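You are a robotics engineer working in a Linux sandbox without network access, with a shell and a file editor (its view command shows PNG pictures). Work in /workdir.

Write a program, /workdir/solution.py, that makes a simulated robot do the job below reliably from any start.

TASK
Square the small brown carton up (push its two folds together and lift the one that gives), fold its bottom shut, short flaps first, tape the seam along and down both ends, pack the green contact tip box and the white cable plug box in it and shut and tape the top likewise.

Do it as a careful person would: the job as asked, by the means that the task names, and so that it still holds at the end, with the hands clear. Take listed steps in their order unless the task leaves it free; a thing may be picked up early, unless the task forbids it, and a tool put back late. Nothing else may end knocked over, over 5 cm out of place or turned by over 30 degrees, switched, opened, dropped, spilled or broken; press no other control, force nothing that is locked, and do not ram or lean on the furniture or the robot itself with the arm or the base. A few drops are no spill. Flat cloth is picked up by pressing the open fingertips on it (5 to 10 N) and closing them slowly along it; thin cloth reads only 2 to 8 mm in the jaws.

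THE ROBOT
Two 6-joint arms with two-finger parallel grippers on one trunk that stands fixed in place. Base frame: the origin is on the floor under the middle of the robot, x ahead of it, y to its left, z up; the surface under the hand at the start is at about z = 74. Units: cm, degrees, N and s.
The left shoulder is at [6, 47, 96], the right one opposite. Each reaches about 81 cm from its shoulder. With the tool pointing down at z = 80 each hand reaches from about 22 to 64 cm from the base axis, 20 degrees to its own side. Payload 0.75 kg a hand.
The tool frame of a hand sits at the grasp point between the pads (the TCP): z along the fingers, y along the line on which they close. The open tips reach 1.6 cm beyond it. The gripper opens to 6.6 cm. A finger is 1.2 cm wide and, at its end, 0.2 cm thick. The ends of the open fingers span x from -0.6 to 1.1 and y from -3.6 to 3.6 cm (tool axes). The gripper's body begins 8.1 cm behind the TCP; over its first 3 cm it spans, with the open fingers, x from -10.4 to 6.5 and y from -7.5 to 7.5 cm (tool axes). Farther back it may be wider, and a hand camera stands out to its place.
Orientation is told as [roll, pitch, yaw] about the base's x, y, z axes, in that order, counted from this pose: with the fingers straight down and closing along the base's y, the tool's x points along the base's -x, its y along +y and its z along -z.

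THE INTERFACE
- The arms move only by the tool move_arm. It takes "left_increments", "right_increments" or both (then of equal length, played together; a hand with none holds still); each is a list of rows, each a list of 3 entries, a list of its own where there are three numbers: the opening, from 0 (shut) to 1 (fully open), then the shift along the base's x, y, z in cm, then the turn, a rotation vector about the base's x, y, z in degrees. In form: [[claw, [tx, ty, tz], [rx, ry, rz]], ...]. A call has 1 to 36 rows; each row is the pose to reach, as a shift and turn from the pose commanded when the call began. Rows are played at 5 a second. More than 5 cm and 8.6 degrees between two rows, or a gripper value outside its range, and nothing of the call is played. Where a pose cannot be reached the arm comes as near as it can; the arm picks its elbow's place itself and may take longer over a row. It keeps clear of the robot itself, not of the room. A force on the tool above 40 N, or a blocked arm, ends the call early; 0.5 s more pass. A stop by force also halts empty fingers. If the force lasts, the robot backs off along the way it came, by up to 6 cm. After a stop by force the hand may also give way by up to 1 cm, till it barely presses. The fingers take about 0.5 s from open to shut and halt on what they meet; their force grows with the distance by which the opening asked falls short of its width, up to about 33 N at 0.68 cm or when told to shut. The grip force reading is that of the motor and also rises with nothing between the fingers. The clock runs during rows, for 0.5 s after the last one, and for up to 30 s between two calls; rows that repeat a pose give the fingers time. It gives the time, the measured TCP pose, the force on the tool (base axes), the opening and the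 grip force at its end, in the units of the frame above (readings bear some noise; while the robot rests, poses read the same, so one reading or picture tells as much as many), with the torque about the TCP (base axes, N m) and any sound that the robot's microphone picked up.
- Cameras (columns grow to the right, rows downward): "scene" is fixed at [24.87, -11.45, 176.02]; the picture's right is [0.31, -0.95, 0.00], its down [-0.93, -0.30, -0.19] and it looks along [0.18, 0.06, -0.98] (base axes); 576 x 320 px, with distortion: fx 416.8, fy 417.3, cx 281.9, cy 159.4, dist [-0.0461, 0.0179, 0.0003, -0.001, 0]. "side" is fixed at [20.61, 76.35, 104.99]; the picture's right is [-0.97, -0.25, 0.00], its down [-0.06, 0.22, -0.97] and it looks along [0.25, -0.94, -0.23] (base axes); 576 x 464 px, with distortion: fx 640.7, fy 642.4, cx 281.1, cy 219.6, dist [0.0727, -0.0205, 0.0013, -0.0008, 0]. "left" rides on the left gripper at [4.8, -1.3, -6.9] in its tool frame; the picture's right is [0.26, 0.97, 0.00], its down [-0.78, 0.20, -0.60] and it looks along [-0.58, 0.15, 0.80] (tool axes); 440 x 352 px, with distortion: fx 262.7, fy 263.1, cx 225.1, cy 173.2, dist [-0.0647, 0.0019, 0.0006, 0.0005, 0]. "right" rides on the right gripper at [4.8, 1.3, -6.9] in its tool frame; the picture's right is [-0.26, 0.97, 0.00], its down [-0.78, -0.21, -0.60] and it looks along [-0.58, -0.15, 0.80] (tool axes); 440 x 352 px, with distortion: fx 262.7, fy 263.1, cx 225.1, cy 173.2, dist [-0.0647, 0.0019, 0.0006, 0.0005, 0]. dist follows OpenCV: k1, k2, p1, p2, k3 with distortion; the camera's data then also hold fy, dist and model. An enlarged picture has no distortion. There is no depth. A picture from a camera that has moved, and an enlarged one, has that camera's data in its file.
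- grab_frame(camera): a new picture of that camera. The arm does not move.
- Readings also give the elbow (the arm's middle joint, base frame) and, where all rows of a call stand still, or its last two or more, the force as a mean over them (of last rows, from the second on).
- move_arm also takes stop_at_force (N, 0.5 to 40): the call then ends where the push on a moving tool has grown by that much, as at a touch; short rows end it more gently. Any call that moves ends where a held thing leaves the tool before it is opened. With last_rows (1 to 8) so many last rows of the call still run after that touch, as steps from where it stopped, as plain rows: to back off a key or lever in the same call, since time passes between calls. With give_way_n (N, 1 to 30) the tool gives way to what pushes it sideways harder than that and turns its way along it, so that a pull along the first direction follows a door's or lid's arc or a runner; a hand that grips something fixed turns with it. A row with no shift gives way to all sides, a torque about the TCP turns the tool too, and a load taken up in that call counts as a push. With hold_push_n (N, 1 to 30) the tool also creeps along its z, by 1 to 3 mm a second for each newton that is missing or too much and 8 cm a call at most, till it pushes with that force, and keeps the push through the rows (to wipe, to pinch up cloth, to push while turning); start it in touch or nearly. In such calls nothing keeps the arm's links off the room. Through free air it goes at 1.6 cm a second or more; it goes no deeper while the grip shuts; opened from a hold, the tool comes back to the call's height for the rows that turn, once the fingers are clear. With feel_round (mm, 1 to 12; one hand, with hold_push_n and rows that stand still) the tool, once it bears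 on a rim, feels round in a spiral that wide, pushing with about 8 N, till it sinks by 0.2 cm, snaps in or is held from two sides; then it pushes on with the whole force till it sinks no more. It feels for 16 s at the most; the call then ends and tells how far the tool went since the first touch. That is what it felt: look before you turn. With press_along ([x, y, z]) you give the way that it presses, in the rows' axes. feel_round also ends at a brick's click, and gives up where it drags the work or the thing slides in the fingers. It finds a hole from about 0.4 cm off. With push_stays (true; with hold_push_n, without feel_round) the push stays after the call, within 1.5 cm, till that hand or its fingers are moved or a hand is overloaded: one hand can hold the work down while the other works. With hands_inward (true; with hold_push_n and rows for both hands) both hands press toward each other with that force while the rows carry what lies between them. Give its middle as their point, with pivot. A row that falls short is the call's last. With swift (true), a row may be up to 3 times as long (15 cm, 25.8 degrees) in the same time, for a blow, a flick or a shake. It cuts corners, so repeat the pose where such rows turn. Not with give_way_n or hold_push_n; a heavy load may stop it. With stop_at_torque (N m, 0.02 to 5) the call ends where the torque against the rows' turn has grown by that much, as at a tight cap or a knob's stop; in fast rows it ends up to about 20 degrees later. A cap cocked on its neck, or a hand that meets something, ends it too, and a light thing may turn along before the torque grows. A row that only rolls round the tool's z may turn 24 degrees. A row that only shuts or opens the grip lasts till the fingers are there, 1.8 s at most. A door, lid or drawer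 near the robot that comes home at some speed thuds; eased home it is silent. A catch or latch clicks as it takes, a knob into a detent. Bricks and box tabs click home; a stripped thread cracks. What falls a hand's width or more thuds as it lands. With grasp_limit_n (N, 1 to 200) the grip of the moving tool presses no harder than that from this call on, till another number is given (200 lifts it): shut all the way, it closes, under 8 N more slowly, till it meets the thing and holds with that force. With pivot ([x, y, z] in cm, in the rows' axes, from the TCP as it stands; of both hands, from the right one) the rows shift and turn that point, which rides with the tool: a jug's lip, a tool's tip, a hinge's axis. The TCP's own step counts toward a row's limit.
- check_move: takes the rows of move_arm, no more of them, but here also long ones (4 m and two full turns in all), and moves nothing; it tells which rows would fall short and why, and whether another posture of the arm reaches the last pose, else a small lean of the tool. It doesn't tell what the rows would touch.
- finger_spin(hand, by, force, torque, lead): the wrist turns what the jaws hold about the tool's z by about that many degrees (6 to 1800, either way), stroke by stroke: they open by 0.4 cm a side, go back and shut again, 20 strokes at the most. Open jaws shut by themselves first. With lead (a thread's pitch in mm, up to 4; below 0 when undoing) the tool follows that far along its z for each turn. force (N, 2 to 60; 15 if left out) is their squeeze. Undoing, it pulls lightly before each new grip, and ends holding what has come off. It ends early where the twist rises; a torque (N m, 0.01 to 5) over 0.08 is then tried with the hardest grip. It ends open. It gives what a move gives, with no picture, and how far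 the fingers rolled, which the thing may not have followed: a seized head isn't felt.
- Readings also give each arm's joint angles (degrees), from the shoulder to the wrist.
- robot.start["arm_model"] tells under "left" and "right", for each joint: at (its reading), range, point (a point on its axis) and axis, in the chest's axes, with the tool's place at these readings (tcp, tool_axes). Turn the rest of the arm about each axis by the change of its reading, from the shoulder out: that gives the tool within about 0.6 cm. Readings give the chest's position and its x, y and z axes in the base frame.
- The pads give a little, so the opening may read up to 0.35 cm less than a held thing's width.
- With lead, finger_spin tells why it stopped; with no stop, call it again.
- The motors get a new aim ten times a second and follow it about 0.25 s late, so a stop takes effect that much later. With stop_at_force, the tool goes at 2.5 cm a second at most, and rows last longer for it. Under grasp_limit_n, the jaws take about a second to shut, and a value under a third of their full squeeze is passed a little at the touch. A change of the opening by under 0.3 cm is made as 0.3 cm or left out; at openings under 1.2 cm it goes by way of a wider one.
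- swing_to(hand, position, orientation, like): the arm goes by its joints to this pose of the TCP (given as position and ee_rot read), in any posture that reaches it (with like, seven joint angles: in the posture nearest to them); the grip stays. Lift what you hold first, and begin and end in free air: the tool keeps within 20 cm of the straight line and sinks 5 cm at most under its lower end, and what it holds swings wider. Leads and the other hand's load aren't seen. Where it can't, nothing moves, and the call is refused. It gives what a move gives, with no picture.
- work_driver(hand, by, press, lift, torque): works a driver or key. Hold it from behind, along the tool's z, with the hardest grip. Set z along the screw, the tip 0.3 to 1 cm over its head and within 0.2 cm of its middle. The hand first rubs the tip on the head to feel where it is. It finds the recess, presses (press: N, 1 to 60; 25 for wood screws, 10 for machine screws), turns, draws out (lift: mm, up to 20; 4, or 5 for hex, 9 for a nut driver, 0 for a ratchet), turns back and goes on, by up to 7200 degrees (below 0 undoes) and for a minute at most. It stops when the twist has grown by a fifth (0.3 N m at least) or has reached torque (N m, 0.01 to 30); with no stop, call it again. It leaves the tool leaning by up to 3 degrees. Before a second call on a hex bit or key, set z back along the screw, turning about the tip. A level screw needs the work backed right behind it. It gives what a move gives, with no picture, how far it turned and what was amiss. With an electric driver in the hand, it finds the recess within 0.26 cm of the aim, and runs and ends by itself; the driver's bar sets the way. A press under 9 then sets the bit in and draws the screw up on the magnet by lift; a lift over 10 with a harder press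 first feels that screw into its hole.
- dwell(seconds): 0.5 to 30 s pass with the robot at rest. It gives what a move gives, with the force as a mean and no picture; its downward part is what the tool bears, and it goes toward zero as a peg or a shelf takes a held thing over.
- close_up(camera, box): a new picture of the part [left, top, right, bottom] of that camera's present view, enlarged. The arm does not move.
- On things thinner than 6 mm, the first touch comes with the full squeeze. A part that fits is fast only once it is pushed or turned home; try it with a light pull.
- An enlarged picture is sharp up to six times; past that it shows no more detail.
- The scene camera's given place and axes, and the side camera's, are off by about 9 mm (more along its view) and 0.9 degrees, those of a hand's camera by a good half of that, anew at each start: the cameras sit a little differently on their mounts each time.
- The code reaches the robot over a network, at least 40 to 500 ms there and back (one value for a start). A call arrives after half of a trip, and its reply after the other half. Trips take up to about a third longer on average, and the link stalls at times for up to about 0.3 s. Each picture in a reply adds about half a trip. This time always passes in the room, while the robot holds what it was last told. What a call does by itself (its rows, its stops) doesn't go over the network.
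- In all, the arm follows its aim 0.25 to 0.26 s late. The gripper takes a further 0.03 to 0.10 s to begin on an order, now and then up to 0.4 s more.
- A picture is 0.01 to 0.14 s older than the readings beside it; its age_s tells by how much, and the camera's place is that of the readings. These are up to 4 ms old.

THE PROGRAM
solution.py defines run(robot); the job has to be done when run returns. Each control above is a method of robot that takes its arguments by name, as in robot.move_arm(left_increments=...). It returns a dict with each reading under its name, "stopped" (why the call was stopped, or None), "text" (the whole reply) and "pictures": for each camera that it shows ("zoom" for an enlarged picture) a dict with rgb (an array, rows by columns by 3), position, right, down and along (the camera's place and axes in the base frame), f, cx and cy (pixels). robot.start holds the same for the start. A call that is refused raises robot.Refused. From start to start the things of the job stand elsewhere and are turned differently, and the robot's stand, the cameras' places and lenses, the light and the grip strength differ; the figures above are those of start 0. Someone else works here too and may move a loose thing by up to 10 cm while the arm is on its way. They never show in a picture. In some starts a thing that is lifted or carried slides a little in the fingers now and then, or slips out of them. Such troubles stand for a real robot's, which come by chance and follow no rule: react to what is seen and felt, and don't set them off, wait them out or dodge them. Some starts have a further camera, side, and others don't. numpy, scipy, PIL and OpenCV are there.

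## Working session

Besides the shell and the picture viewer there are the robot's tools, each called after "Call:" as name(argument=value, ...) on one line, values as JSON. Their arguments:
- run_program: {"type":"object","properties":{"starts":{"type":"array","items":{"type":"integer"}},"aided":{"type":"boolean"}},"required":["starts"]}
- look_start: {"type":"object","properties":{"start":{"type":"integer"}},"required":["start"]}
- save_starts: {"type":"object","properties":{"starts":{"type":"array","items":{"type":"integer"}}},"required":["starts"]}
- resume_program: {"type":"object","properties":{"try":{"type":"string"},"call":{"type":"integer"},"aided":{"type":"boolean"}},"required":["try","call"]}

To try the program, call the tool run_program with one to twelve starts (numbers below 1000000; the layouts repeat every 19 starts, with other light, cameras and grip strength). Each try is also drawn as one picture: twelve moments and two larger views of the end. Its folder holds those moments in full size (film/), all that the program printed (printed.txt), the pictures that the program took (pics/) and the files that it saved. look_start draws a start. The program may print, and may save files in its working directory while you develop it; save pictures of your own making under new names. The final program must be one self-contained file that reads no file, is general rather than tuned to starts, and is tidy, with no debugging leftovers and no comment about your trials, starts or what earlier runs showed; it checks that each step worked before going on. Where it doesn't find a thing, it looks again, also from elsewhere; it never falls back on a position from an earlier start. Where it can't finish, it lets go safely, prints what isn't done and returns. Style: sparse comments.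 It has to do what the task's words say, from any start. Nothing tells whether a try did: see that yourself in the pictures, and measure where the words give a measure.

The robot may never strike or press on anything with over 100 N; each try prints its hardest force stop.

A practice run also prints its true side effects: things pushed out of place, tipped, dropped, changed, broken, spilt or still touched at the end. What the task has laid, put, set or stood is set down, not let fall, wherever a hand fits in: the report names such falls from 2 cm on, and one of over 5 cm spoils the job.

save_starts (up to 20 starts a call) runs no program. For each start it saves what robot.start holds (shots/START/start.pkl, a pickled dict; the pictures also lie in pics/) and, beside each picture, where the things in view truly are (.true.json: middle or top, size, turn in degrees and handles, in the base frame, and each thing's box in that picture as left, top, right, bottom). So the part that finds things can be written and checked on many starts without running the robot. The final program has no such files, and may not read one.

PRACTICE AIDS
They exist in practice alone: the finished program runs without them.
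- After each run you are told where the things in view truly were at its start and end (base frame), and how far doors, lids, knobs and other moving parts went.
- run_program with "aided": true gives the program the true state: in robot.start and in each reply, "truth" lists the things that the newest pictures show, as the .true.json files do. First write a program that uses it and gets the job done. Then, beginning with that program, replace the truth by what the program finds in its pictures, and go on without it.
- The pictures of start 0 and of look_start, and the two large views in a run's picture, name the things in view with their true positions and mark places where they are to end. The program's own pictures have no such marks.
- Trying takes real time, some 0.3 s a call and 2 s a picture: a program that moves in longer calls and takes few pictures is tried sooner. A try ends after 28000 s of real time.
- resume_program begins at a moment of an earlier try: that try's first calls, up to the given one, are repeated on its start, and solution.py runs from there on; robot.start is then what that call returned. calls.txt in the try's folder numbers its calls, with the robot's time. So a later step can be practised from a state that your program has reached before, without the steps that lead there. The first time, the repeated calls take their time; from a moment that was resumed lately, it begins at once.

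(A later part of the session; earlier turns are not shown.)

```bash
cd /workdir && cat src/d_*.py
```

```text
# ---------------------------------------------------------------- the job

TRIES = 6
BOXES = (WHITE_BOX, GREEN_BOX)
YAWS = {FLAT: range(-130, -49, 4), GREEN_BOX: range(-90, 90, 9), WHITE_BOX: range(-90, 90, 9), GUN: range(-60, 61, 6),
        UPTURNED: range(-40, 41, 5), UPRIGHT: range(-40, 41, 5)}
# Angle of a short flap, and how far from its crease it is pushed.
SHORT_STROKE = ((20, 5.5), (50, 5.3), (75, 4.6), (95, 4.2), (115, 4.7), (132, 5.8))
# The finger that folds the far flap: across the carton, and up from its rim.
LONG_STROKE = ((6.2, 11), (6.2, 5.5), (5.2, 3.5), (3.7, 1.3), (3.3, 0.3))
# The tool in the gun's own frame. Leaning so, the gripper's bracket soon stops the gun's droop.
GUN_HOLD = Pose(vec(-8, -2.8, 2.1), aim(0, 38, 180))
# The roller's way: along the carton, up from its rim, the gun's forward lean; then its push along and up, where it lays tape.
# On top the gun stands upright, for a push beside its handle would twist it in the fingers.
TAPE_WAY = ((19, -4, 3, 0, 0), (15.5, -5, 3, 0, 0),
            *((13.5, up, 3, -6, 1) for up in (-5, -3.1, -1.3)),
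            (14, 2.3, 3, 0, 0), (11.2, 2.5, 3, 0, 0),
            *((along, 1.5, 3, -2, -7) for along in range(11, -12, -2)),
            (-12.7, 2.8, 28, 0, 0), (-14.4, 1.8, 65, 0, 0), (-14.3, -0.2, 65, 0, 0),
            *((-13.5, up, 65, 6, 1.5) for up in (-0.3, -2.4, -4.4)),
            (-18.5, -3.5, 50, 0, 0), (-19, 5, 15, 0, 0))
# After x, y and yaw, a standing carton's place tells its skew and the angles of these flaps.
FAR, NEAR, LEFT, RIGHT = range(4, 8)
UNFOLDED = (0, 0, 0, 0, 0)
# How far the upper end of the carton has been shut.
SLACK, BRACED, LEFT_IN, FAR_IN, NEAR_IN, TAPED = range(6)
# Hand-camera views for calibration: azimuth from the arm's own, lean, roll, distance.
SURVEY = {"left": [(-60, 55, -120, 34), (-50, 45, 165, 34), (-20, 35, -75, 34), (0, 15, -60, 28), (50, 25, 0, 34), (20, 55, -135, 34)],
          "right": [(-90, 45, -135, 34), (-30, 50, -120, 34), (-60, 0, -150, 28), (90, 45, 120, 34), (30, 55, 165, 34), (10, 40, -150, 28)]}


def looking(point, R, distance):
    """Pose from which the hand's camera sees the point between the open fingers."""
    return Pose(point - R @ (distance * vec(-0.42, 0, 0.9) + vec(4.8, 0, -6.9)), R, OPEN)


def held(droop, twist, slide):
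    """The tool in the frame of a gun that has moved in the fingers."""
    return Pose(GUN_HOLD.p + slide * X, from_rotvec((0, droop, twist)).T @ GUN_HOLD.R)


class Job:
    def __init__(self, robot):
        self.arms = Arms(robot)
        self.eyes = Eyes(self.arms)
        self.left, self.right = self.arms.left, self.arms.right
        self.places = {}
        self.floor = 95
        self.carton, self.folded = FLAT, SLACK
        self.gun_home = None

    def attempt(self, step):
        for _ in range(TRIES - 1):
            with carrying_on():
                return step()
            self.let_go()
        step()

    def let_go(self):
        """Put down what the hands carry, and take them off the work."""
        with suppress(Trouble):
            if self.left.holds in BOXES:
                self.set_box_down()
            if self.right.holds is GUN:
                self.put_gun_back()
        for hand in (self.right, self.left):
            hand.free()
            hand.interrupted = None
            with suppress(Trouble):
                opened = hand.at._replace(opening=max(hand.width, 3))
                self.arms.move({hand: [opened] * 3 + [backed(opened, 7)]}, 1.5)
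        for hand in (self.right, self.left):
            with suppress(Trouble):
                self.rest(hand)

    # ------------------------------------------------------------ looking about

    def rest(self, *hands):
        self.arms.travel({hand: Pose(vec(24, -55 * hand.side, 110), aim(0, 10), OPEN) for hand in hands}, self.floor)

    def search(self, thing):
        """Find a thing anywhere on the table: from overhead, then with the hands' cameras."""
        last = self.places.get(thing)
        hand, view = self.left if thing in BOXES else self.right, self.eyes.view("scene")
        for ahead, aside in ((42, 0), (45, 20), (42, -15), (45, 40), (None, None)):
            for within in (16, np.inf):
                guess = spot(view, thing, YAWS[thing], hand.shoulder, last, within)
                if guess is not None:
                    place = self.eyes.locate(thing, guess, [view, self.eyes.place(self.eyes.shoot_round(thing.at(guess)))])
                    if place is not None:
                        return place
            if ahead is None:
                raise Trouble(f"cannot find the {thing.name}")
            view = self.view_of(hand, vec(ahead, hand.shoulder[1] + aside * hand.side, TABLE), [10])

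    def view_of(self, hand, point, leans, distance=46, azimuths=None):
        path = hand.choose([looking(point, aim(azimuth, lean), distance)]
                           for lean in leans for azimuth in azimuths or [bearing(point - hand.shoulder)])
        self.arms.travel({hand: path}, self.floor)
        return self.eyes.view(hand.name)

    def search_sleeve(self):
        """From overhead alone a lean of its walls looks like a shift, so also look at it from the side."""
        overhead = self.eyes.view("scene")
        guesses = [spot(overhead, FLAT, YAWS[FLAT], self.right.shoulder, vec(0, 0, 0, angle), np.inf) for angle in (88, 65, 40, 8)]
        guesses = [guess for guess in guesses if guess is not None]
        for lean in (20, 5) if guesses else ():
            view = self.view_of(self.right, np.vstack(FLAT.at(guesses[0])).mean(axis=0), [lean, lean + 12])
            places = [place for guess in guesses if (place := self.eyes.locate(FLAT, guess, [overhead, view])) is not None]
            if places:
                return max(places, key=lambda place: view.agreement(FLAT, place))
        raise Trouble("cannot find the carton")

    def glance(self, thing, *hands):
        """Bring a thing's place up to date without moving. False if it is not seen near its last place."""
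        views = [self.eyes.view(hand.name) for hand in hands]
        place = self.eyes.locate(thing, self.places[thing], views) if views and thing is not self.carton else None
        if place is None:
            views.append(self.eyes.place(self.eyes.shoot_round(thing.at(self.places[thing]))))
            place = self.eyes.locate(thing, self.places[thing], views)
        if place is not None:
            self.places[thing] = place
        return place is not None

    def find(self, thing):
        self.rest(*(hand for hand in (self.left, self.right) if not hand.busy))
        if thing in BOXES:
            with suppress(Trouble):
                self.places[thing] = self.search(thing)
                return
            thing.roll_over()
        self.places[thing] = self.search_sleeve() if thing is FLAT else self.search(thing)

    def is_held(self, thing):
        return thing is self.carton and any(hand.busy and not hand.holds for hand in (self.left, self.right))

    def look(self, thing, *hands):
        if not self.glance(thing, *hands) and not self.is_held(thing):
            self.find(thing)

    def approach(self, thing, plan):
        """Bring hands to the start of the paths that plan() gives, with the thing still where they expect it."""
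        trusted, paths = False, plan()
        for _ in range(5):
            self.arms.travel(paths, self.floor)
            seen = self.glance(thing, *paths) or self.is_held(thing)
            if not seen and not trusted:
                self.find(thing)
            last, paths = paths, plan()
            stayed = all(steps_between(last[hand][0], paths[hand][0], 1.8, 6) == 1 for hand in paths)
            if stayed and (seen or trusted):
                return paths
            trusted = stayed
        raise Trouble(f"the {thing.name} does not stay in place")

    def survey(self):
        self.rest(self.left, self.right)
        self.places = {}
        self.places = {thing: self.search(thing) for thing in (FLAT, *BOXES)}
        if not self.calibrate():
            raise Trouble("the hands' cameras do not agree with the overhead one")
        self.places[FLAT] = vec(*self.places[FLAT], 2)
        self.places[GUN] = self.search(GUN)
        self.rest(self.left, self.right)
        self.lay_out()

    def calibrate(self):
        shots = [self.eyes.shoot_round(thing.at(place)) for thing, place in self.places.items()]
        flat, along = on_table(self.places[FLAT]), heading(self.places[FLAT][2])
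        middles = {self.left: (flat - 12 * along + sum(on_table(self.places[box]) for box in BOXES)) / 3,
                   self.right: flat + 8.5 * along}
        for hand, middle in middles.items():
            for azimuth, lean, roll, distance in SURVEY[hand.name]:
                R = aim(bearing(middle - hand.shoulder) + hand.side * azimuth, lean, hand.side * roll)
                pose = looking(middle, R, distance)
                pose = shifted(pose, max(88 - hand.lowest(pose), 0) * Z)
                for _ in range(8):
                    excess = hand.stretch(pose) - np.clip(hand.stretch(pose), 22, 59.5)
                    pose = shifted(pose, 2 * np.sign(excess) * heading(bearing(hand.shoulder - middle)))
                if hand.plan([pose])[0] > 3:
                    self.arms.travel({hand: pose}, 88)
                    shots.append(self.eyes.shoot(hand.name))
            self.rest(hand)
        agreed = self.eyes.calibrate(shots, self.places)
        self.left.restart()
        self.right.restart()
        return agreed

    def lay_out(self):
        """Choose where on the table each stage of the work is done."""
        view = self.eyes.view("scene")
        colours = view.from_above(TABLE)
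        taken = view.fill([solid for thing in (FLAT, *BOXES) for solid in thing.at(self.places[thing])])
        covered = cv2.dilate(sample(taken.astype(np.uint8), view.project(MAP + TABLE * Z)), np.ones((7, 7), np.uint8)) > 0
        top = blobs(closed(colours.blue | covered, 7), 7)[0]
        middle = top[:, (MAP[0, :, 1] > -45) & (MAP[0, :, 1] < 25)]
        self.edge = np.percentile(MAP[middle.argmax(axis=0), 0, 0][middle.any(axis=0)], 30)
        self.free = (top | colours.white) & (MAP[..., 0] > self.edge + 1) & (MAP[..., 0] < max(self.edge + 34, 59))

        x = max(44, self.edge + 12)
        gun_side = np.vstack(GUN.at(self.places[GUN]))[:, 1].max()
        in_reach = self.left.shoulder[1] - 5.6 - np.sqrt(57 ** 2 - (x - self.left.shoulder[0]) ** 2)
        self.flat_place = vec(x, max(gun_side + 48, in_reach) - 12, -90)
        x = max(39, self.edge + 11)
        self.work_place = vec(x, -15, -68)
        self.tape_place = vec(x, 0.35 * (x - 39) - 16, -48)
        self.pack_place = vec(x, self.left.shoulder[1] - np.sqrt(60 ** 2 - (x - self.left.shoulder[0]) ** 2), -80)

    # ------------------------------------------------------------ moving things about

    def carried(self, thing, pose, target):
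        """Where a pose on a thing gets to when the thing goes to the target place."""
        place = self.places[thing]
        turn = rot(Z, target[2] - place[2])
        return Pose(on_table(target) + turn @ (pose.p - on_table(place)), turn @ pose.R)

    def drag(self, hand, thing, plan, opening, above=5):
        """Press the fingertips on a thing and slide it; plan() gives the point to press and the places to pass."""
        def paths():
            point, places = plan()
            touches = (by_tip(point, aim(bearing(point - hand.shoulder), *slant))
                       for slant in ((0, 0), (10, 0), (20, 90), (27, 90))[:2 if opening else 4])
            return {hand: hand.choose([shifted(touch, above * Z, opening), touch, *(self.carried(thing, touch, place) for place in places)]
                                      for touch in touches)}

        _, touch, *way = self.approach(thing, paths)[hand]
        end = plan()[1][-1]
        self.arms.move({hand: shifted(touch, Z)}, 1.5)
        self.arms.move({hand: touch}, 0.5, push={hand: (-7 * Z, TIP * Z)})
        for pose in way:
            self.arms.move({hand: pose}, 1.5, push={hand: (3 * unit(pose.p - hand.goal.p) - 7 * Z, TIP * Z)})
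        probe("drag")
        self.arms.move({hand: [shifted(way[-1], up * Z) for up in (0, above + 1)]})
        self.places[thing][:3] = end
        self.look(thing)

    def box_grips(self, box, place, leans):
        return [Pose(on_table(place, box.size[2] - 0.9), aim(yaw, lean), OPEN) for lean in leans
                for yaw in sorted((place[2], place[2] + 180), key=lambda yaw: abs(wrap(yaw + 35)))]

    def off_carton(self, pose):
        """How far the gripper keeps from the sides of the upright carton."""
        if self.carton is not UPRIGHT:
            return np.inf
        points = (pose.p + OUTLINE @ pose.R.T - on_table(self.places[UPRIGHT])) @ rot(Z, self.places[UPRIGHT][2])
        return (np.abs(points) - UPRIGHT.size / 2)[:, :2].max(axis=1).min()

    def pick_box(self, box, leans):
        """Take a box by its long sides and lift it."""
        hand = self.left

        def paths():
            grips = sorted(self.box_grips(box, self.places[box], leans), key=lambda grip: -min(self.off_carton(grip), 1))
            return [[shifted(grip, 8 * Z), grip] for grip in grips]

        def nearer():
            top, axis = on_table(self.places[box], box.size[2]), heading(self.places[box][2])
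            shift = 6 * heading(bearing(hand.shoulder - top))
            return top + np.sign(axis @ shift) * (box.size[0] / 2 - 2) * axis, [self.places[box] + shift]

        for _ in range(6):
            if max(hand.plan(path)[0] for path in paths()) < 4:
                self.drag(hand, box, nearer, 0)
                continue
            grip = self.approach(box, lambda: {hand: hand.choose(paths())})[hand][1]
            self.arms.move({hand: shifted(grip, 3 * Z)})
            self.arms.settle(hand)
            self.arms.move({hand: grip}, 1.0)
            width = self.arms.grip(hand, 0) if hand.at.p[2] - grip.p[2] < 1.3 else 0
            probe(f"gripped {width}")
            if abs(width - box.size[1]) < 0.5:
                hand.take(box, 2, np.zeros(3), (box.at(self.places[box])[0] - hand.at.p) @ grip.R)
                self.box_lean = np.degrees(np.arccos(min(-grip.R[2, 2], 1)))
                self.arms.move({hand: shifted(grip, 8 * Z)})
                return
            if abs(width - box.size[2]) < 0.4:
                box.roll_over()
            self.arms.grip(hand, OPEN)
            self.arms.move({hand: shifted(grip, 8 * Z)})
        raise Trouble(f"cannot take hold of the {box.name}")

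    def rooms_for(self, box):
        """Places where a box is out of the way and easy to pack from, the nearest first."""
        flat = FLAT.at(self.places[FLAT]) if self.carton is FLAT else []
        swept = np.vstack(flat + FLAT.at(self.flat_place))
        squaring = Thing("", "", block((-18, 30), (-14, 14), (0,)), block((-29, 0), (-4.5, 4.5), (0,))).at(self.flat_place)
        carton = UPRIGHT.at((*self.pack_place, *UNFOLDED))
        others = [other.at(self.places[other])[0] for other in BOXES if other is not box]
        taken = ~self.free | footprint([*flat, *others], 1.0)
        needed = footprint([swept, *squaring, drum(17, (0,)) + on_table(self.work_place), *carton], 1.0)
        tall = footprint(carton, 2.0) | (MAP[..., 0] < PLATFORM_FRONT + 3)
        x, y, yaw = self.places[box]
        moves = np.hypot(MAP[..., 0] - x, MAP[..., 1] - y)
        length, width = box.size[:2] / 2
        options = []
        for turned in (yaw, *range(-90, 90, 15)):
            grip = self.box_grips(box, (0, 0, turned), [20])[0]
            reach = np.linalg.norm(MAP + grip.p - WRIST * grip.R[:, 2] - self.left.shoulder, axis=2)
            needs = Thing("", "", box.solids[0], block((-2, 2), (-width - 1.7, width + 1.7), (0,))).at((0, 0, turned))
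            cost = moves + abs(wrap(turned - yaw, 180)) / 20 + 100 * (reach > 58) + 400 * (MAP[..., 1] > 42)
            cost += 400 * share(3 * taken + needed, stencil(needs, 0.4)) + 200 * share(tall, stencil([grip.p + OUTLINE[:8] @ grip.R.T]))
            options.append((cost.min(), vec(*MAP.reshape(-1, 3)[cost.argmin()][:2], turned)))
        options.sort(key=lambda option: option[0])
        return [room for cost, room in options if cost < options[0][0] + 20]

    def set_box_down(self):
        hand, box = self.left, self.left.holds
        above, down = hand.choose([shifted(grip, (TABLE + up - hand.lowest(grip)) * Z) for up in (6, -0.2)]
                                  for room in self.rooms_for(box) for grip in self.box_grips(box, room, [self.box_lean]))
        self.arms.travel({hand: [above, down]}, 82 if self.carton is FLAT else self.floor)
        self.arms.press({hand: down._replace(opening=0)}, speed=1.0)
        hand.free()
        self.arms.grip(hand, OPEN)
        self.arms.move({hand: above})
        self.places[box] = vec(*down.p[:2], bearing(down.R[:, 1]) - 90)
        self.look(box, hand)

    def clear_boxes(self):
        for _ in range(3):
            for box in sorted(BOXES, key=lambda box: -self.places[box][1]):
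                miss = self.rooms_for(box)[0] - self.places[box]
                if np.linalg.norm(miss[:2]) > 1.5 or abs(wrap(miss[2], 180)) > 20:
                    self.pick_box(box, (0, 15, 25, 35, 42))
                    self.set_box_down()
        self.rest(self.left)

    # ------------------------------------------------------------ squaring up

    def slide_flat(self):
        def plan():
            """A flat only turns under the fingertips while it slides, so a short way is made longer."""
            start, end = self.places[FLAT][:3], self.flat_place
            first, last = (on_table(place, 1.1) + 9.5 * heading(place[2]) for place in (start, end))
            lacking = np.clip(abs(end[2] - start[2]) - np.linalg.norm(last - first), 0, 10)
            return first, [(start + end) / 2 - lacking / 2 * X, end]

        for ease in (1, 1, 1, 1.5, 2, 2.5):
            if (np.abs(self.places[FLAT][:3] - self.flat_place) < ease * vec(1.8, 1.5, 5)).all():
                return
            self.drag(self.right, FLAT, plan, OPEN, 4 + 17 * sin(self.places[FLAT][3]))
        raise Trouble("cannot slide the flat carton into place")

    def at_near_fold(self, angle, back=0.0, up=0.0):
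        """The left fingertips stand on the table against the lower layer, and lean away as the wall rises."""
        x, y, yaw = self.places[FLAT][:3]
        lean = np.interp(angle, (35, 80), (13, 50))
        corner = on_table((x, y), up + 1.2 * sin(lean)) - (12.07 + back) * heading(yaw)
        return Pose(corner - aim(yaw, lean) @ vec(-0.6, 0, TIP), aim(yaw, lean), 4.0)

    def far_fold(self, angle):
        x, y, yaw = self.places[FLAT][:3]
        return on_table((x, y), 0.7 + 17 * sin(angle)) + (12.4 + 17 * cos(angle)) * heading(yaw)

    def over_far_fold(self, angle, back=0.0, up=0.0):
        """The right fingers overhang the fold, so that they push its upper layer."""
        yaw = self.places[FLAT][2]
        R = aim(yaw + 180, np.interp(angle, (10, 60), (-14, -22)))
        return Pose(self.far_fold(angle) + back * heading(yaw) + (up + 0.3 - angle / 150) * Z - R @ vec(-0.6, 0, 0.8), R, 5.0)

    def round_far_fold(self, angle, back=0.0, up=0.0, gap=0.0):
        """One right finger lies behind the fold, or a gap away from it; the other comes to bear on the top wall."""
        yaw = self.places[FLAT][2]
        R = aim(yaw + 180, 38, 90)
        depth, opening = (np.interp(angle, (35, 80), ends) for ends in ((1.3, 2.2), (6, 3.6)))
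        tip = self.far_fold(angle) - depth * (Z + heading(yaw) / np.tan(np.radians(max(angle, 52))))
        return Pose(tip + back * heading(yaw) + up * Z + R @ vec(0, (opening - gap) / 2 * np.sign(R[2, 1]), -TIP), R, opening + gap)

    def squeeze(self, angle, far_pose):
        """Push the two folds together. Returns how far the right hand got beyond its goal."""
        along = heading(self.places[FLAT][2])
        force = np.interp(angle, (30, 50, 90), (12, 9, 5))
        down = np.interp(angle, (0, 90), (0, 5))
        push = {self.left: (0.7 * force * along - 4 * Z, TIP * Z), self.right: (-force * along - down * Z, TIP * Z)}
        self.arms.press({self.left: self.at_near_fold(angle), self.right: far_pose}, push)
        probe(f"{angle:.0f} {F()}", True)
        return (far_pose.p - self.right.at.p) @ along

    def raise_walls(self, far_hand, angles):
        """Lift the far fold while squeezing. Returns the angle reached."""
        reached = self.places[FLAT][3]
        for angle in angles:
            if self.squeeze(angle, far_hand(angle)) < -1.7:
                break
            reached = angle
        return reached

    def set_stop(self, angle):
        """Stand the left fingertips just short of the near fold; the carton will slide up to them."""
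        self.arms.move({self.left: self.at_near_fold(angle, 0.8, 1)})
        self.arms.settle(self.left)
        self.places[FLAT][:2] -= 0.8 * heading(self.places[FLAT][2])[:2]
        self.arms.move({self.left: [self.at_near_fold(angle)] * 2}, 0.5, push={self.left: (-4 * Z, TIP * Z)})

    def break_open(self):
        left, right, near, far = self.left, self.right, self.at_near_fold, self.over_far_fold
        self.slide_flat()
        self.approach(FLAT, lambda: {left: [near(0, 2, 5), near(0), near(80)], right: [far(0, 3, 5), far(0), far(80)]})
        self.arms.move({right: far(0, 1.2, 1)})
        self.arms.settle(right)
        self.arms.move({right: far(0, 1.2)}, 0.6)
        self.set_stop(0)
        slack = 0
        for _ in range(3):
            beyond = self.squeeze(2, far(2, -slack))
            if beyond < 0.3:
                break
            slack += beyond
        reached = self.raise_walls(lambda angle: far(angle, -slack), (8, 18, 32, 55, 74))
        rest = max(2, reached - 55)
        self.arms.move({right: [far(angle, 0.3 - slack) for angle in np.linspace(reached, rest, 4)] + [far(rest, 4, 1), far(rest, 6, 6)]}, 1.2)
        self.arms.move({left: [near(reached, 1, 0.5), near(reached, 4, 6)]})
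        self.places[FLAT] = vec(*self.places[FLAT][:3], rest)

    def bend_over(self):
        """Take the walls well past square, as far as they go; the creases spring back to square."""
        left, right, near, far = self.left, self.right, self.at_near_fold, self.round_far_fold

        def paths():
            angle = self.places[FLAT][3]
            return {left: [near(angle, 4, 5), near(angle), near(90)], right: [far(angle, 4, 5), far(angle), far(90), far(138)]}

        if self.places[FLAT][3] < 45 and abs(self.places[FLAT][1] - self.flat_place[1]) > 6:
            self.slide_flat()
        self.approach(FLAT, paths)
        angle = self.places[FLAT][3]
        self.set_stop(angle)
        self.arms.move({right: [far(angle, 3), far(angle)]}, 1.2)
        if self.raise_walls(far, [step for step in (22, 40, 57, 70, 80, 89) if step > angle + 2] + [97]) > 90 and right.at.p[2] > right.goal.p[2] - 1.6:
            right.busy = True
            self.arms.press({right: far(98, gap=0.8)}, {right: (-2 * heading(self.places[FLAT][2]) - 11 * Z, TIP * Z)})
            probe("gap" + F(), True)
            self.arms.move({left: [near(90, 4, 2), near(90, 17, 5)]})
            for angle, force in ((107, 10), (120, 7), (130, 6), (138, 8)):
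                self.arms.press({right: far(angle, gap=0.8)}, {right: (-force * Z, TIP * Z)})
                probe("over" + F(), True)
                if angle < 110 and right.at.p[2] < right.goal.p[2] - 1.4:
                    break
            self.arms.move({right: [far(back, 0.5, 0.6, 0.8) for back in (120, 100, 90, 90) if back < angle]}, 1.0)
            right.free()
            self.places[FLAT][3] = 88
        self.arms.press({left: backed(left.goal, 3), right: backed(right.goal, 8, OPEN)})

    def square_up(self):
        for _ in range(TRIES):
            self.look(FLAT, self.right)
            if self.places[FLAT][3] > 84:
                return
            if self.places[FLAT][3] < 10:
                self.break_open()
            else:
                self.bend_over()
            probe("free", True)
        raise Trouble("cannot square the carton up")
```

```bash
cd /workdir && cat src/e_*.py
```

```text
    def tip_over(self):
        """Pinch the upper bottom flap and with it turn the carton bottom up, onto the work place."""
        hand = self.right

        def path(turn, slant):
            yaw, poses = self.places[FLAT][2], []
            start, end = on_table(self.places[FLAT], 8.85), on_table(self.work_place, 18)
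            for done in np.linspace(0, 1, 13):
                tilt, over = min(135 * done, 90), max(done - 0.25, 0) / 0.75
                M = rot(Z, yaw + 90 + (self.work_place[2] - yaw + turn) * over) @ rot(Y, tilt)
                middle = start + (end - start) * vec(over, over, min(tilt / 30, 1))
                poses.append(Pose(middle + M @ vec(-12.2, 0, 8.7), M @ aim(slant, 90, -90)))
            before = Pose(backed(poses[0], 5.4 / cos(slant)).p + 1.5 * Z, aim(yaw + 90 + slant, 72, -90), OPEN)
            return [before, *poses, shifted(poses[-1], -4.6 * Z)]

        self.rest(self.left)
        *carry, down = self.pinch(hand, lambda: (path(turn, slant) for turn in (-180, 0) for slant in (25, 15, 35, 45)))
        hand.take(FLAT, 1.1, 10 * Z)
        self.places[UPTURNED], self.floor = vec(*self.work_place, *UNFOLDED), 104
        self.arms.move({hand: carry})
        probe(f"carried {hand.width}", True)
        self.arms.move({hand: [down] * 2}, 0.8)
        hand.free()
        self.unpinch(hand, 4)

    def into_opening(self, carton):
        """Colours seen from overhead between the upright flaps, and the area of a pixel on the carton's floor."""
        place = self.places[carton]
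        view = self.eyes.place(self.eyes.shoot_round(carton.at(place)))
        opening = block((-11, 11), (-7.5, 7.5), (UPTURNED.size[2] + 8.5 * (carton is UPTURNED),)) @ rot(Z, place[2]).T
        return view.colours, view.fill([opening + on_table(place)]), view.scale(on_table(place, 4)) ** -2

    def stands_open(self, carton):
        """Whether the carton is found standing so, with the shade of its inside to be seen from overhead."""
        if carton in self.places and self.carton is not carton:
            with suppress(Trouble):
                self.rest(self.left, self.right)
                self.look(carton)
                colours, opening, _ = self.into_opening(carton)
                log("  open", np.median(colours.light[opening]))
                if np.median(colours.light[opening]) < 170:
                    self.carton = carton
        return self.carton is carton

    def stand_up(self):
        if not self.stands_open(UPTURNED):
            self.square_up()
            self.tip_over()
        if not self.stands_open(UPTURNED):
            raise Trouble("the carton does not stand bottom up")

    # ------------------------------------------------------------ folding the flaps

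    def on_rim(self, along, across, up):
        """A point told from the middle of the carton's opening: to the right, away and up."""
        place = self.places[self.carton]
        return on_table(place, self.carton.size[2] + up) + rot(Z, place[2]) @ vec(along + across * sin(place[3]), across, 0)

    def toward(self, azimuth, lean, roll=0):
        return aim(self.places[self.carton][2] + azimuth, lean, roll)

    def pinch(self, hand, plan):
        """Take a flap between the fingers; plan() gives paths from before it. Returns the rest of the one chosen."""
        before, grip, *rest = self.approach(self.carton, lambda: {hand: hand.choose(plan())})[hand]
        self.arms.move({hand: [before, grip]}, 1.5)
        self.arms.settle(hand)
        if np.linalg.norm(hand.at.p - grip.p) > 1.5 or not 0.1 < self.arms.grip(hand, 0) < 0.6:
            raise Trouble("the fingers missed the flap")
        probe(f"pinched {hand.width}", True)
        hand.busy = True
        return rest

    def unpinch(self, hand, opening):
        self.arms.grip(hand, opening)
        self.arms.move({hand: backed(hand.goal, 6.5)})
        hand.free()

    def is_at(self, target):
        return (np.abs(self.places[self.carton][:3] - target) < vec(1.2, 1.5, 3)).all()

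    def bring(self, hand, target):
        """Slide the carton to a place by the flap that the hand holds."""
        for _ in range(3):
            self.look(self.carton)
            if self.is_at(target):
                return
            self.arms.move({hand: [self.carried(self.carton, hand.goal, target)] * 2}, 1.2, 3)
            self.places[self.carton][:3] = target

    def twist_short_flap(self):
        """Paths that grip the left short flap from above and twist it inward."""
        yaw, skew = self.places[self.carton][2:4]
        for lean in (25, 35, 15):
            turns = [rot(Z, yaw - skew * (1 - angle / 60)) @ rot(Y, angle) for angle in (0, 25, 40, 55)]
            poses = [Pose(self.on_rim(-12.15, 0, 0) + turn @ vec(0, 1.5, 6.8), turn @ aim(90, lean)) for turn in turns]
            yield [backed(poses[0], 6.5, OPEN)] + poses

    def brace(self):
        """An open sleeve shears at any push, unless a short flap leans in between the long ones."""
        twists = self.pinch(self.right, self.twist_short_flap)
        self.arms.move({self.right: twists + twists[-1:]}, turn=4)
        probe("twisted", True)
        self.folded, self.places[self.carton][LEFT] = BRACED, 24
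        self.arms.move({self.right: twists[::-1]}, turn=4)
        self.unpinch(self.right, 3)
        probe("braced", True)

    def at_short_flap(self, hand, angle, radius, across, swing, off=0.0):
        """Shut fingertips on the short flap at the hand's own end; leaning so, the gripper passes the long flaps' ends."""
        R = self.toward(90 + 90 * hand.side - swing, 48)
        along, up = 12.15 - radius * sin(angle) + (0.2 + off) * cos(angle), radius * cos(angle) + (0.2 + off) * sin(angle)
        corner = vec(np.interp(angle, (30, 50), (-0.6, 1.1)), 0, TIP)
        return Pose(self.on_rim(hand.side * along, across, up) - R @ corner, R, 0)

    def short_stroke(self, hand, first, last):
        def path(swing):
            stroke = [self.at_short_flap(hand, angle, radius, np.interp(angle, (40, 90), (first, last)), swing)
                      for angle, radius in SHORT_STROKE]
            before = self.at_short_flap(hand, 0, 5.5, first, swing, 2.5)
            return [shifted(before, 6 * Z), before, *stroke, stroke[-1], backed(stroke[-1], 9), shifted(before, 6 * Z)]

        return hand.choose(map(path, (12, 20, 5)))

    def crease_short_flap(self, hand, path):
        """Bend it as far in as it goes; it springs back to a little above level."""
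        self.arms.move({hand: path[1]})
        self.arms.settle(hand, within=0.4)
        self.arms.move({hand: path[2:-2]}, 1.2)
        probe(F(), True)
        reached = hand.at.p[2] < hand.goal.p[2] + 2.5
        self.arms.move({hand: path[-2:]})
        probe(F(), True)
        if not reached:
            raise Trouble("a short flap does not fold")
        self.places[self.carton][LEFT if hand is self.left else RIGHT] = 62

    def crease_left_flap(self):
        left, right = self.left, self.right
        paths = self.approach(self.carton, lambda: {
            left: self.short_stroke(left, -2.5, -2.5),
            right: right.choose([self.at_short_flap(right, 0, up, -2.5, swing, off) for up, off in ((11, 4), (1, 2.5), (1, 0))]
                                for swing in (12, 20, 30))})
        self.arms.move({right: paths[right][1:]}, 1.5)
        self.crease_short_flap(left, paths[left])
        self.folded = LEFT_IN
        self.arms.move({right: paths[right][1::-1]})
        self.find(self.carton)

    def about_crease(self, side, pose, angle):
        """A pose turned inward about the crease of the far (1) or near (-1) long flap."""
        crease, turn = self.on_rim(0, 8.65 * side, 0), rot(heading(self.places[self.carton][2]), side * angle)
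        return Pose(crease + turn @ (pose.p - crease), turn @ pose.R)

    def pinch_long_flap(self, side, angle, target):
        """The left hand takes a long flap at about this angle, in a way that lets it twist it and slide the carton."""
        def paths():
            for lean in (75, 85):
                grip = Pose(self.on_rim(-9.5, 8.65 * side, 6), self.toward(0, lean))
                twists = [self.about_crease(side, grip, bent) for bent in (angle, 40, 80, 40)]
                moved = [self.carried(self.carton, pose, target) for pose in twists]
                yield [backed(twists[0], 6.5, OPEN), *([twists[0], *moved] if side > 0 else [*twists, *moved[:1:-1]])]

        self.pinch(self.left, paths)

    def twist(self, side, grip, *angles):
        self.arms.move({self.left: [shifted(self.about_crease(side, grip, angle), -Z) for angle in angles]}, turn=4)
        probe("twisted", True)

    def over_short_flaps(self, along, up):
        """Tilted so, the open right hand has a fingertip on the left short flap and a finger's back on the right one."""
        R = rot(heading(self.places[self.carton][2] + 90), 31) @ self.toward(90, 20)
        return Pose(self.on_rim(along, 1.2, up) - R @ vec(0.25, 3.5 * np.sign(R[2, 1]), TIP), R, OPEN)

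    def onto_long_flap(self, side):
        """The right fingertips come down on a long flap so squarely that they also hold the carton in place."""
        across = heading(self.places[self.carton][2] + 90)
        return self.right.choose([by_tip(self.on_rim(6, 3.5 * side, up), rot(across, tilt) @ self.toward(90, lean), 0)
                                  for up in (11, 5, 0.3)] for tilt, lean in ((15, 0), (15, 8), (25, 8), (35, 8)))

    def check_level(self, hand):
        if abs(hand.at.p[2] - hand.goal.p[2]) > 1.5:
            raise Trouble("a long flap does not lie level under the fingers")

    def take_over(self, side, grip, path):
        """The right hand takes a long flap from the left one, so flat that pressing it does not shove the carton."""
        right = self.right
        self.twist(side, grip, 55, 72, 72)
        self.folded = max(self.folded, FAR_IN)
        self.places[self.carton][[FAR if side > 0 else NEAR, LEFT, RIGHT]] = 90
        self.arms.move({right: path[:2]})
        for up in (3, 2.2, 1.6):
            self.arms.press({right: shifted(path[2], up * Z)}, {right: (-3 * Z, TIP * Z)}, 1.0)
            probe("taken" + F(), True)
            if right.at.p[2] > right.goal.p[2] + 0.1:
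                break
        right.busy = True
        self.unpinch(self.left, 1.8)
        self.arms.bear_down(right, path[2], 19)
        probe("pressed" + F(), True)
        self.check_level(right)

    def trap_short_flaps(self, grip, onward):
        """The far flap only passes over the short ones while both are held level."""
        right = self.right
        path = self.short_stroke(right, 6, 3.5)
        self.arms.travel({right: path}, self.floor)
        self.crease_short_flap(right, path)
        clear, *down = (self.over_short_flaps(*step) for step in ((-6.2, 13), (-6.2, 5), (-5.8, 2), (-5.5, -1.2)))
        self.arms.travel({right: [clear, *down, clear, *onward]}, self.floor)
        self.arms.move({right: down[0]})
        self.arms.move({right: down[1:]}, 1.2)
        probe("both" + F(), True)
        self.twist(1, grip, 25, 45, 45)
        self.arms.move({right: [down[1], clear, onward[0]]}, 1.8)

    def crease_long_flaps(self):
        """Bend the far flap in, then the near one while the right hand holds the carton down by the far one."""
        left, right = self.left, self.right
        bent = 40 * (self.folded == FAR_IN)
        self.pinch_long_flap(1, bent, self.work_place)
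        self.bring(left, self.work_place)
        grip, onto = self.about_crease(1, left.goal, -bent), self.onto_long_flap(1)
        if self.folded == FAR_IN:
            self.arms.travel({right: onto}, self.floor)
        else:
            self.trap_short_flaps(grip, onto)
        self.take_over(1, grip, onto)

        self.pinch_long_flap(-1, 0, self.tape_place)
        grip = left.goal
        self.twist(-1, grip, 25, 40, 60, 80, 80, 60)
        self.folded, self.places[self.carton][[FAR, NEAR]] = NEAR_IN, 40
        self.arms.move({right: [shifted(onto[2], 1.6 * Z), *onto[1::-1]], left: self.about_crease(-1, grip, 40)}, 1.5)
        right.free()
        self.rest(right)

    def fold_long_flaps(self):
        """The right hand takes the near flap over; the left folds the far one and ends up holding both."""
        left, right = self.left, self.right
        onto = self.onto_long_flap(-1)
        self.arms.travel({right: onto}, self.floor)
        self.take_over(-1, self.about_crease(-1, left.goal, -40), onto)
        path = self.approach(self.carton, lambda: {left: left.choose(
            [by_corner(self.on_rim(-3, across - OPEN / 2, up), self.toward(0, lean), OPEN) for across, up in LONG_STROKE]
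            for lean in (45, 35, 52))})[left]
        self.arms.move({left: path[1:]}, 1.0, push={left: (-2 * Z, TIP * Z)})
        self.arms.bear_down(left, path[-1], 16)
        probe("down" + F(), True)
        left.busy = True
        self.arms.move({right: onto[1::-1]})
        right.free()
        probe("shut" + F(), True)
        self.places[self.carton][FAR] = 90
        self.check_level(left)

    def shut_flaps(self):
        """Fold all four flaps, going on from where they have been got to. The left hand stays on them."""
        self.places[self.carton][[FAR, NEAR]] = 40 * (self.folded >= vec(FAR_IN, NEAR_IN))
        self.look(self.carton)
        if self.folded == SLACK:
            self.brace()
        if self.folded == BRACED:
            self.crease_left_flap()
        if self.folded < NEAR_IN:
            self.crease_long_flaps()
        else:
            self.pinch_long_flap(-1, 40, self.tape_place)
        self.bring(self.left, self.tape_place)
        self.fold_long_flaps()
```

```bash
cd /workdir && cat src/f_*.py src/g_*.py src/h_*.py
```

```text
    # ------------------------------------------------------------ taping

    def gun_grips(self, place, up, opening=None):
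        """Paths down to the handle. The gun turns to suit fingers that are a little askew, which the wrist may need."""
        for askew in (0, 4, -4, 8, -8):
            grip = Pose(on_table(place) + rot(Z, place[2]) @ self.gun_hold.p, rot(Z, place[2] + askew) @ GUN_HOLD.R)
            yield [shifted(grip, vec(-0.2, 0, 1) * up, opening), grip]

    def take_gun(self):
        hand, self.gun_hold = self.right, held(9, 0, 0)
        grip = self.approach(GUN, lambda: {hand: hand.choose(self.gun_grips(self.places[GUN], 9, 5.3), 4)})[hand][1]
        if self.gun_home is None:
            self.gun_home = self.places[GUN]
        self.arms.move({hand: shifted(grip, 4.5 * Z)})
        self.arms.settle(hand)
        self.arms.move({hand: [grip] * 2}, 1.0)
        probe("gun", True)
        if not 1.9 < self.arms.grip(hand, 0) < 2.35:
            self.arms.grip(hand, 5.3)
            self.arms.move({hand: shifted(grip, 7 * Z)})
            raise Trouble("cannot take hold of the tape gun")
        hand.take(GUN, 2.5, vec(4, 1, 0) @ GUN_HOLD.R, (block((-18.4, 11.6), (-7.3, 5.3), (-1, 5.3)) - GUN_HOLD.p) @ GUN_HOLD.R)

    def put_gun_back(self):
        hand = self.right
        above, grip = hand.choose(self.gun_grips(self.gun_home, 4), 4)
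        if hand.at.p[1] > -55 and hand.at.p[2] > 85:
            self.arms.travel({hand: self.hanging()}, self.on_rim(0, 0, 4)[2])
        self.arms.travel({hand: [above, grip]}, 78)
        self.arms.settle(hand)
        self.arms.press({hand: shifted(grip, -0.2 * Z)}, speed=0.8)
        hand.free()
        self.arms.grip(hand, 5.3)
        self.arms.move({hand: shifted(grip, 7 * Z)})
        self.places[GUN] = self.gun_home

    def return_gun(self):
        """Get the gun to lie where it was first found."""
        for _ in range(TRIES):
            with carrying_on():
                if self.right.holds is GUN:
                    self.put_gun_back()
                self.find(GUN)
                if self.gun_home is None or (np.abs(self.places[GUN] - self.gun_home) < vec(2, 2, 14)).all():
                    return
                self.take_gun()
        raise Trouble("the tape gun is not back in its place")

    def roller_at(self, step, off=0.0):
        """The gun is pulled from right to left, head down, its handle leading."""
        along, up, lean = step[:3]
        back = heading(self.places[self.carton][2])
        across = np.cross(back, Z)
        tilt, lean = lean * self.gun_slant / 65
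        gun = rot(back, tilt) @ rot(across, lean) @ np.column_stack([-Z, back, across])
        roller = self.on_rim(along, 0, up) - (off * unit(self.roller_push(step)) if any(step[3:]) else 0)
        return Pose(roller + gun @ (self.gun_hold.p - ROLLER), gun @ self.gun_hold.R)

    def roller_push(self, step):
        return step[3] * heading(self.places[self.carton][2]) + step[4] * Z

    def hanging(self):
        """Here the gun can turn between lying and hanging, low over the table and clear of the carton."""
        return Pose(vec(self.work_place[0] + 7, -60, 100), self.roller_at(TAPE_WAY[0]).R)

    def slant_gun(self):
        """At the last wall, tilt the gun sideways or lean it less only as far as the arm needs."""
        for self.gun_slant in vec((0, 65), (4, 65), (0, 60), (8, 63), (4, 56), (8, 56), (12, 56)):
            path = [self.hanging(), *map(self.roller_at, TAPE_WAY)]
            if self.right.plan(path)[0] > 5:
                break
        log("  tilt", self.gun_slant, self.right.plan(path)[0])
        return path

    def see_hold(self):
        """Find from overhead how the gun has drooped and slid in the fingers."""
        def gun(x):
            return [tool.p + (corners - held(*x).p) @ held(*x).R @ tool.R.T for corners in HANGING_GUN.solids]

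        tool, usual = self.right.at, vec(9, 0, 0)
        view = self.eyes.place(self.eyes.shoot_round(gun(usual), 6))
        x, unsure, fitting = fit_outlines(lambda x: ([view], [gun(x)]), usual, vec(6, 1, 2), [HANGING_GUN], 3)
        log("  hold", x, unsure, fitting)
        pickle.dump(({'zoom': {k: v for k, v in view.__dict__.items() if k != 'colours'}}, tuple(tool), self.arms.robot.truth, self.places[self.carton]), open(f'gun_{self.arms.robot.n}.pkl', 'wb'))  # dev
        if fitting > 0.55 and unsure[0] < 1.2 and unsure[2] < 0.8 and abs(x[2]) < 2.5:
            self.gun_hold = held(*x)
            return True
        return False

    def bring_gun(self):
        self.arms.travel({self.right: self.slant_gun()}, 79)
        for step in ((21, -2, -20), (20, -2, -8), (21, 2, -28), (19, -3, 5)):
            pose = shifted(self.roller_at(step), 4 * heading(self.places[self.carton][2] - 90))
            if self.right.plan([self.right.goal, pose])[0] > 3:
                self.arms.move({self.right: [pose] * 2})
                if self.see_hold():
                    self.slant_gun()
                    self.arms.move({self.right: self.roller_at(TAPE_WAY[0])})
                    self.arms.settle(self.right)
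                    return
        raise Trouble("the tape gun does not sit well in the hand")

    def anchor(self):
        """Hold the carton down beside the seam, out of the gun's way."""
        hand = self.left
        path = hand.choose([by_corner(self.on_rim(-9, 6.5, up), self.toward(azimuth, lean), 0) for up in (4, 0.3)]
                           for lean in (55, 45) for azimuth in (-50, -42, -58))
        if hand.busy:
            self.arms.move({hand: [shifted(hand.goal, 2 * Z), backed(shifted(hand.goal, 2 * Z), 4)]}, 1.5)
        self.arms.travel({hand: path}, self.on_rim(0, 0, 3)[2])
        self.arms.bear_down(hand, path[1], 20)
        hand.busy = True
        probe("anchor" + F(), True)
        self.look(self.carton)

    def roll(self, steps):
        """Roll tape onto one face, following the card and pressing harder where no tape is heard to come."""
        hand, roller, force = self.right, (ROLLER - self.gun_hold.p) @ self.gun_hold.R, self.roller_push(steps[0])
        inward = -Z if force[2] < -2 else heading(bearing(force))
        depth, lead = 0, np.zeros(3)
        for step in steps:
            pose, rips = self.roller_at(step), self.arms.rips
            for deeper in (0, 0.2, 0.4, 0.6):
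                self.arms.move({hand: [shifted(pose, (depth + deeper) * inward + lead)] * 2}, 1.0, 4, {hand: (force, roller)})
                gshow((step[:2], round(depth + deeper, 1), lead.round(1)))
                miss = hand.at.p - pose.p + (hand.at.R - pose.R) @ roller
                depth = np.clip(miss @ inward, -0.8, 1.4)
                lead = np.clip(lead - 0.6 * (miss - (miss @ inward) * inward), -1, 1)
                if self.arms.rips > rips:
                    break

    def lay_tape(self):
        """Pass along the seam. The left hand makes way once the tape holds the flaps."""
        self.look(self.carton)
        if not self.left.busy:
            self.anchor()
        self.bring_gun()
        passed, rips = [], self.arms.rips
        try:
            for (left_half, *push), steps in groupby(TAPE_WAY, lambda step: (step[0] < 4, *step[3:])):
                steps = list(steps)
                if left_half and self.folded < TAPED:
                    if self.arms.rips < rips + 4:
                        raise Trouble("no tape is heard to come off the roll")
                    self.folded = TAPED
                    self.anchor()
                passed += steps
                if any(push):
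                    self.roll(steps)
                else:
                    self.arms.move({self.right: [*map(self.roller_at, steps)]}, 1.0, 4)
                    gshow(steps[-1][:2])
        except Trouble:
            here = min(range(len(passed)), key=lambda i: np.linalg.norm(self.roller_at(passed[i]).p - self.right.at.p))
            self.arms.move({self.right: [self.roller_at(step, 3) for step in passed[here::-1]]}, 1.5)
            raise

    def leave_carton(self):
        if self.left.busy:
            self.arms.press({self.left: shifted(self.left.goal, 4 * Z)})
            self.left.free()
        self.floor = self.on_rim(0, 0, 4)[2]
        self.rest(self.left)

    def tape_shows(self, view, spots):
        """For each spot of the seam, whether it is of a deeper colour than the card to either side."""
        shows = []
        for along, up in spots:
            row = vec(*[self.on_rim(along, across, up) for across in (-1.2, -0.8, 0.8, 1.2, -5.5, -4.5, 4.5, 5.5)])
            seam, card = sample(view.colours.warmth + 2 * view.colours.redness, view.project(row[None])).reshape(2, 4)
            shows.append(card.min() > 0.15 and np.median(seam) > np.median(card) + 0.1)
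            self.contrasts.append((np.median(seam) - np.median(card)) * (card.min() > 0.15))  # dev
        log("  tape", vec(*self.contrasts)); self.contrasts = []  # dev
        return np.array(shows)

    def is_taped(self, tail):
        """Look at each end with a hand's camera, and at the top with all three, as the tape may glare in one."""
        self.contrasts = []  # dev
        self.look(self.carton)
        top = [(along, 0) for along in range(-10, 11, 2)]
        taped = self.tape_shows(self.eyes.place(self.eyes.shoot_round(self.carton.at(self.places[self.carton]))), top)
        for hand in (self.left, self.right):
            middle = self.on_rim(12.35 * hand.side, 0, -3)
            inward = self.places[self.carton][2] + 90 + 90 * hand.side
            aside = np.sign(wrap(bearing(middle - hand.shoulder) - inward))
            view = self.view_of(hand, middle, (25, 15, 35), 26, [inward + aside * angle for angle in (0, 20, 40)])
            self.rest(hand)
            if not self.tape_shows(view, [(12.35 * hand.side, up) for up in (-0.9, -2.85, -4.6)[:tail]]).all():
                return False
            taped |= self.tape_shows(view, top)
        return taped.all()

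    def tape(self):
        if self.folded < TAPED and not self.left.busy:
            self.shut_flaps()
        for passes in range(TRIES):
            self.return_gun()
            if self.folded == TAPED:
                self.leave_carton()
                if self.is_taped(3 if passes < 3 else 2):
                    self.gun_home = None
                    return
            else:
                self.check_level(self.left)
            with carrying_on():
                self.take_gun()
                self.lay_tape()
                self.leave_carton()
        raise Trouble("the seam is not taped all along")

    # ------------------------------------------------------------ packing

    def at_end_wall(self, hand, place, height, roll=None, back=0.0):
        """Fingertips on the hand's own end wall: spread and square to it they hold, shut and aslant they are a pivot."""
        inward = -hand.side * heading(place[2])
        if roll is None:
            R = rot(inward, -45 * (hand is self.right)) @ aim(bearing(inward), 55)
        else:
            R = rot(inward, roll) @ aim(bearing(inward), 90 - 8 * cos(roll))
        contact = on_table(place, height) - (12.35 + back + 0.6 * abs(R[:, 0] @ inward)) * inward
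        return Pose(contact - TIP * R[:, 2], R, 0 if roll is None else 6)

    def clamp(self, driver, way):
        """Take the carton between the hands along way(), a list of places, heights and rolls of the driving hand."""
        hands = (self.left, self.right)

        def poses(step, back=0.0, up=0.0):
            place, height, roll = step
            return {hand: self.at_end_wall(hand, place, height + up, roll if hand is driver else None, back) for hand in hands}

        def paths():
            steps = [poses(way()[0], 4, 3), *map(poses, way()), poses(way()[-1], 3, 3)]
            return {hand: [step[hand] for step in steps] for hand in hands}

        self.approach(self.carton, paths)
        self.arms.move(poses(way()[0], 1.8))
        self.arms.settle(*hands)
        self.places[self.carton][:2] -= 0.7 * driver.side * heading(self.places[self.carton][2])[:2]
        steps = way()
        self.arms.move({driver: poses(steps[0])[driver]}, 0.8)
        for part in [steps[:1] * 2] + [steps[i:i + 4] for i in range(1, len(steps), 4)]:
            push = {hand: (-13 * hand.side * heading(part[-1][0][2]), TIP * Z) for hand in hands}
            self.arms.move({hand: [poses(step)[hand] for step in part] for hand in hands}, 1.2, 5, push)
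            cshow(f"clamp {part[-1][2]:.0f}")
        self.arms.move({hand: [poses(steps[-1], *away)[hand] for away in ((0.5, 0), (3, 0), (3, 3))] for hand in hands}, 1.0)
        self.places[self.carton][:3] = steps[-1][0]

    def turn_upright(self):
        def slide():
            start = self.places[UPTURNED][:3]
            return [(start + (self.pack_place - start) * done, 13.5, 0) for done in np.linspace(0, 1, 9)]

        def roll():
            start = self.places[UPTURNED][:3]
            return [(start + (self.pack_place - start) * done,
                     np.interp(done, (0, 0.1, 0.2, 0.7, 0.95, 1), (11.15, 14, 16, 16, 10, 7.3)), 180 - sense * 180 * done)
                    for done in np.linspace(0, 1, 21)]

        if not self.stands_open(UPRIGHT):
            self.look(UPTURNED)
            if not self.is_at(self.pack_place):
                self.clamp(self.left, slide)
            sense = np.sign(self.right.q[4])
            self.places[UPRIGHT] = vec(*self.pack_place, *UNFOLDED)
            self.clamp(self.right, roll)
        if not self.stands_open(UPRIGHT):
            raise Trouble("the carton does not stand open side up")
        self.floor, self.folded = 96, BRACED

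    def pack_box(self, box, tilt):
        """The gripper only just fits the opening, so it is tilted to set a box down at one side."""
        hand = self.left

        def path():
            R = rot(heading(self.places[UPRIGHT][2]), tilt) @ self.toward(0, self.box_lean)
            down = Pose(self.on_rim(0.5, 9.2 * sin(tilt), 0), R)
            down = shifted(down, (TABLE + 2 * BOARD - hand.lowest(down)) * Z)
            aside = np.sign(tilt) * heading(self.places[UPRIGHT][2] + 90)
            return {hand: [Pose(self.on_rim(-2.5, 0, 10.5 + box.size[2]), self.toward(0, self.box_lean + 5))] + [
                shifted(down, up * Z + off * aside) for up, off in ((11, 0.5), (6, 0.5), (4, -0.3), (1.5, -0.3), (0, 0))]}

        self.pick_box(box, (20, 12, 26))
        *entry, down = self.approach(UPRIGHT, path)[hand]
        try:
            self.arms.move({hand: entry[1]})
            self.arms.settle(hand)
            probe("entry" + F(), True)
            self.arms.move({hand: entry[2:4]}, 1.2)
            probe("entry" + F(), True)
            self.arms.press({hand: down}, {hand: (-3 * Z, TIP * Z)}, 0.8)
            probe("down" + F(), True, 'left')
            if hand.at.p[2] > down.p[2] + 1.5:
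                raise Trouble(f"the {box.name} does not go down into the carton")
            hand.free()
            self.arms.grip(hand, OPEN)
        finally:
            self.arms.move({hand: [pose for pose in entry[:0:-1] if pose.p[2] > hand.at.p[2]] + entry[:1]}, 1.5)
        probe("out" + F(), True, 'left')
        log(things(self.arms.robot.truth).get(box.name))
        self.rest(hand)

    def is_packed(self, box):
        self.look(UPRIGHT)
        colours, opening, pixel = self.into_opening(UPRIGHT)
        shows = colours.green if box is GREEN_BOX else (np.abs(colours.warmth) < 0.1) & (colours.light > 60) & ~colours.green
        log("  inside", box.name, blobs(shows & opening, 5)[0].sum() * pixel if blobs(shows & opening, 5) else 0)
        return any(part.sum() * pixel > 12 for part in blobs(shows & opening, 5))

    def pack(self):
        for box, tilt in ((GREEN_BOX, 22), (WHITE_BOX, -18)):
            if not self.is_packed(box):
                self.pack_box(box, tilt)
        if not all(map(self.is_packed, BOXES)):
            raise Trouble("a box is not to be seen in the carton")


def run(robot):
    job = Job(robot)
    stages = [("finding the things", job.survey), ("making room", job.clear_boxes),
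              ("squaring the carton up", job.square_up), ("standing it bottom up", job.stand_up),
              ("folding the bottom shut", job.shut_flaps), ("taping the bottom", job.tape),
              ("turning the carton upright", job.turn_upright), ("packing the two boxes", job.pack),
              ("folding the top shut", job.shut_flaps), ("taping the top", job.tape)]
    for number, (_, step) in enumerate(stages):
        try:
            job.attempt(step)
        except Exception as trouble:
            job.let_go()
            print(f"Stopped: {trouble}. Not done: {', '.join(words for words, _ in stages[number:])}.")
            return
    print("The carton is packed, shut and taped.")
```

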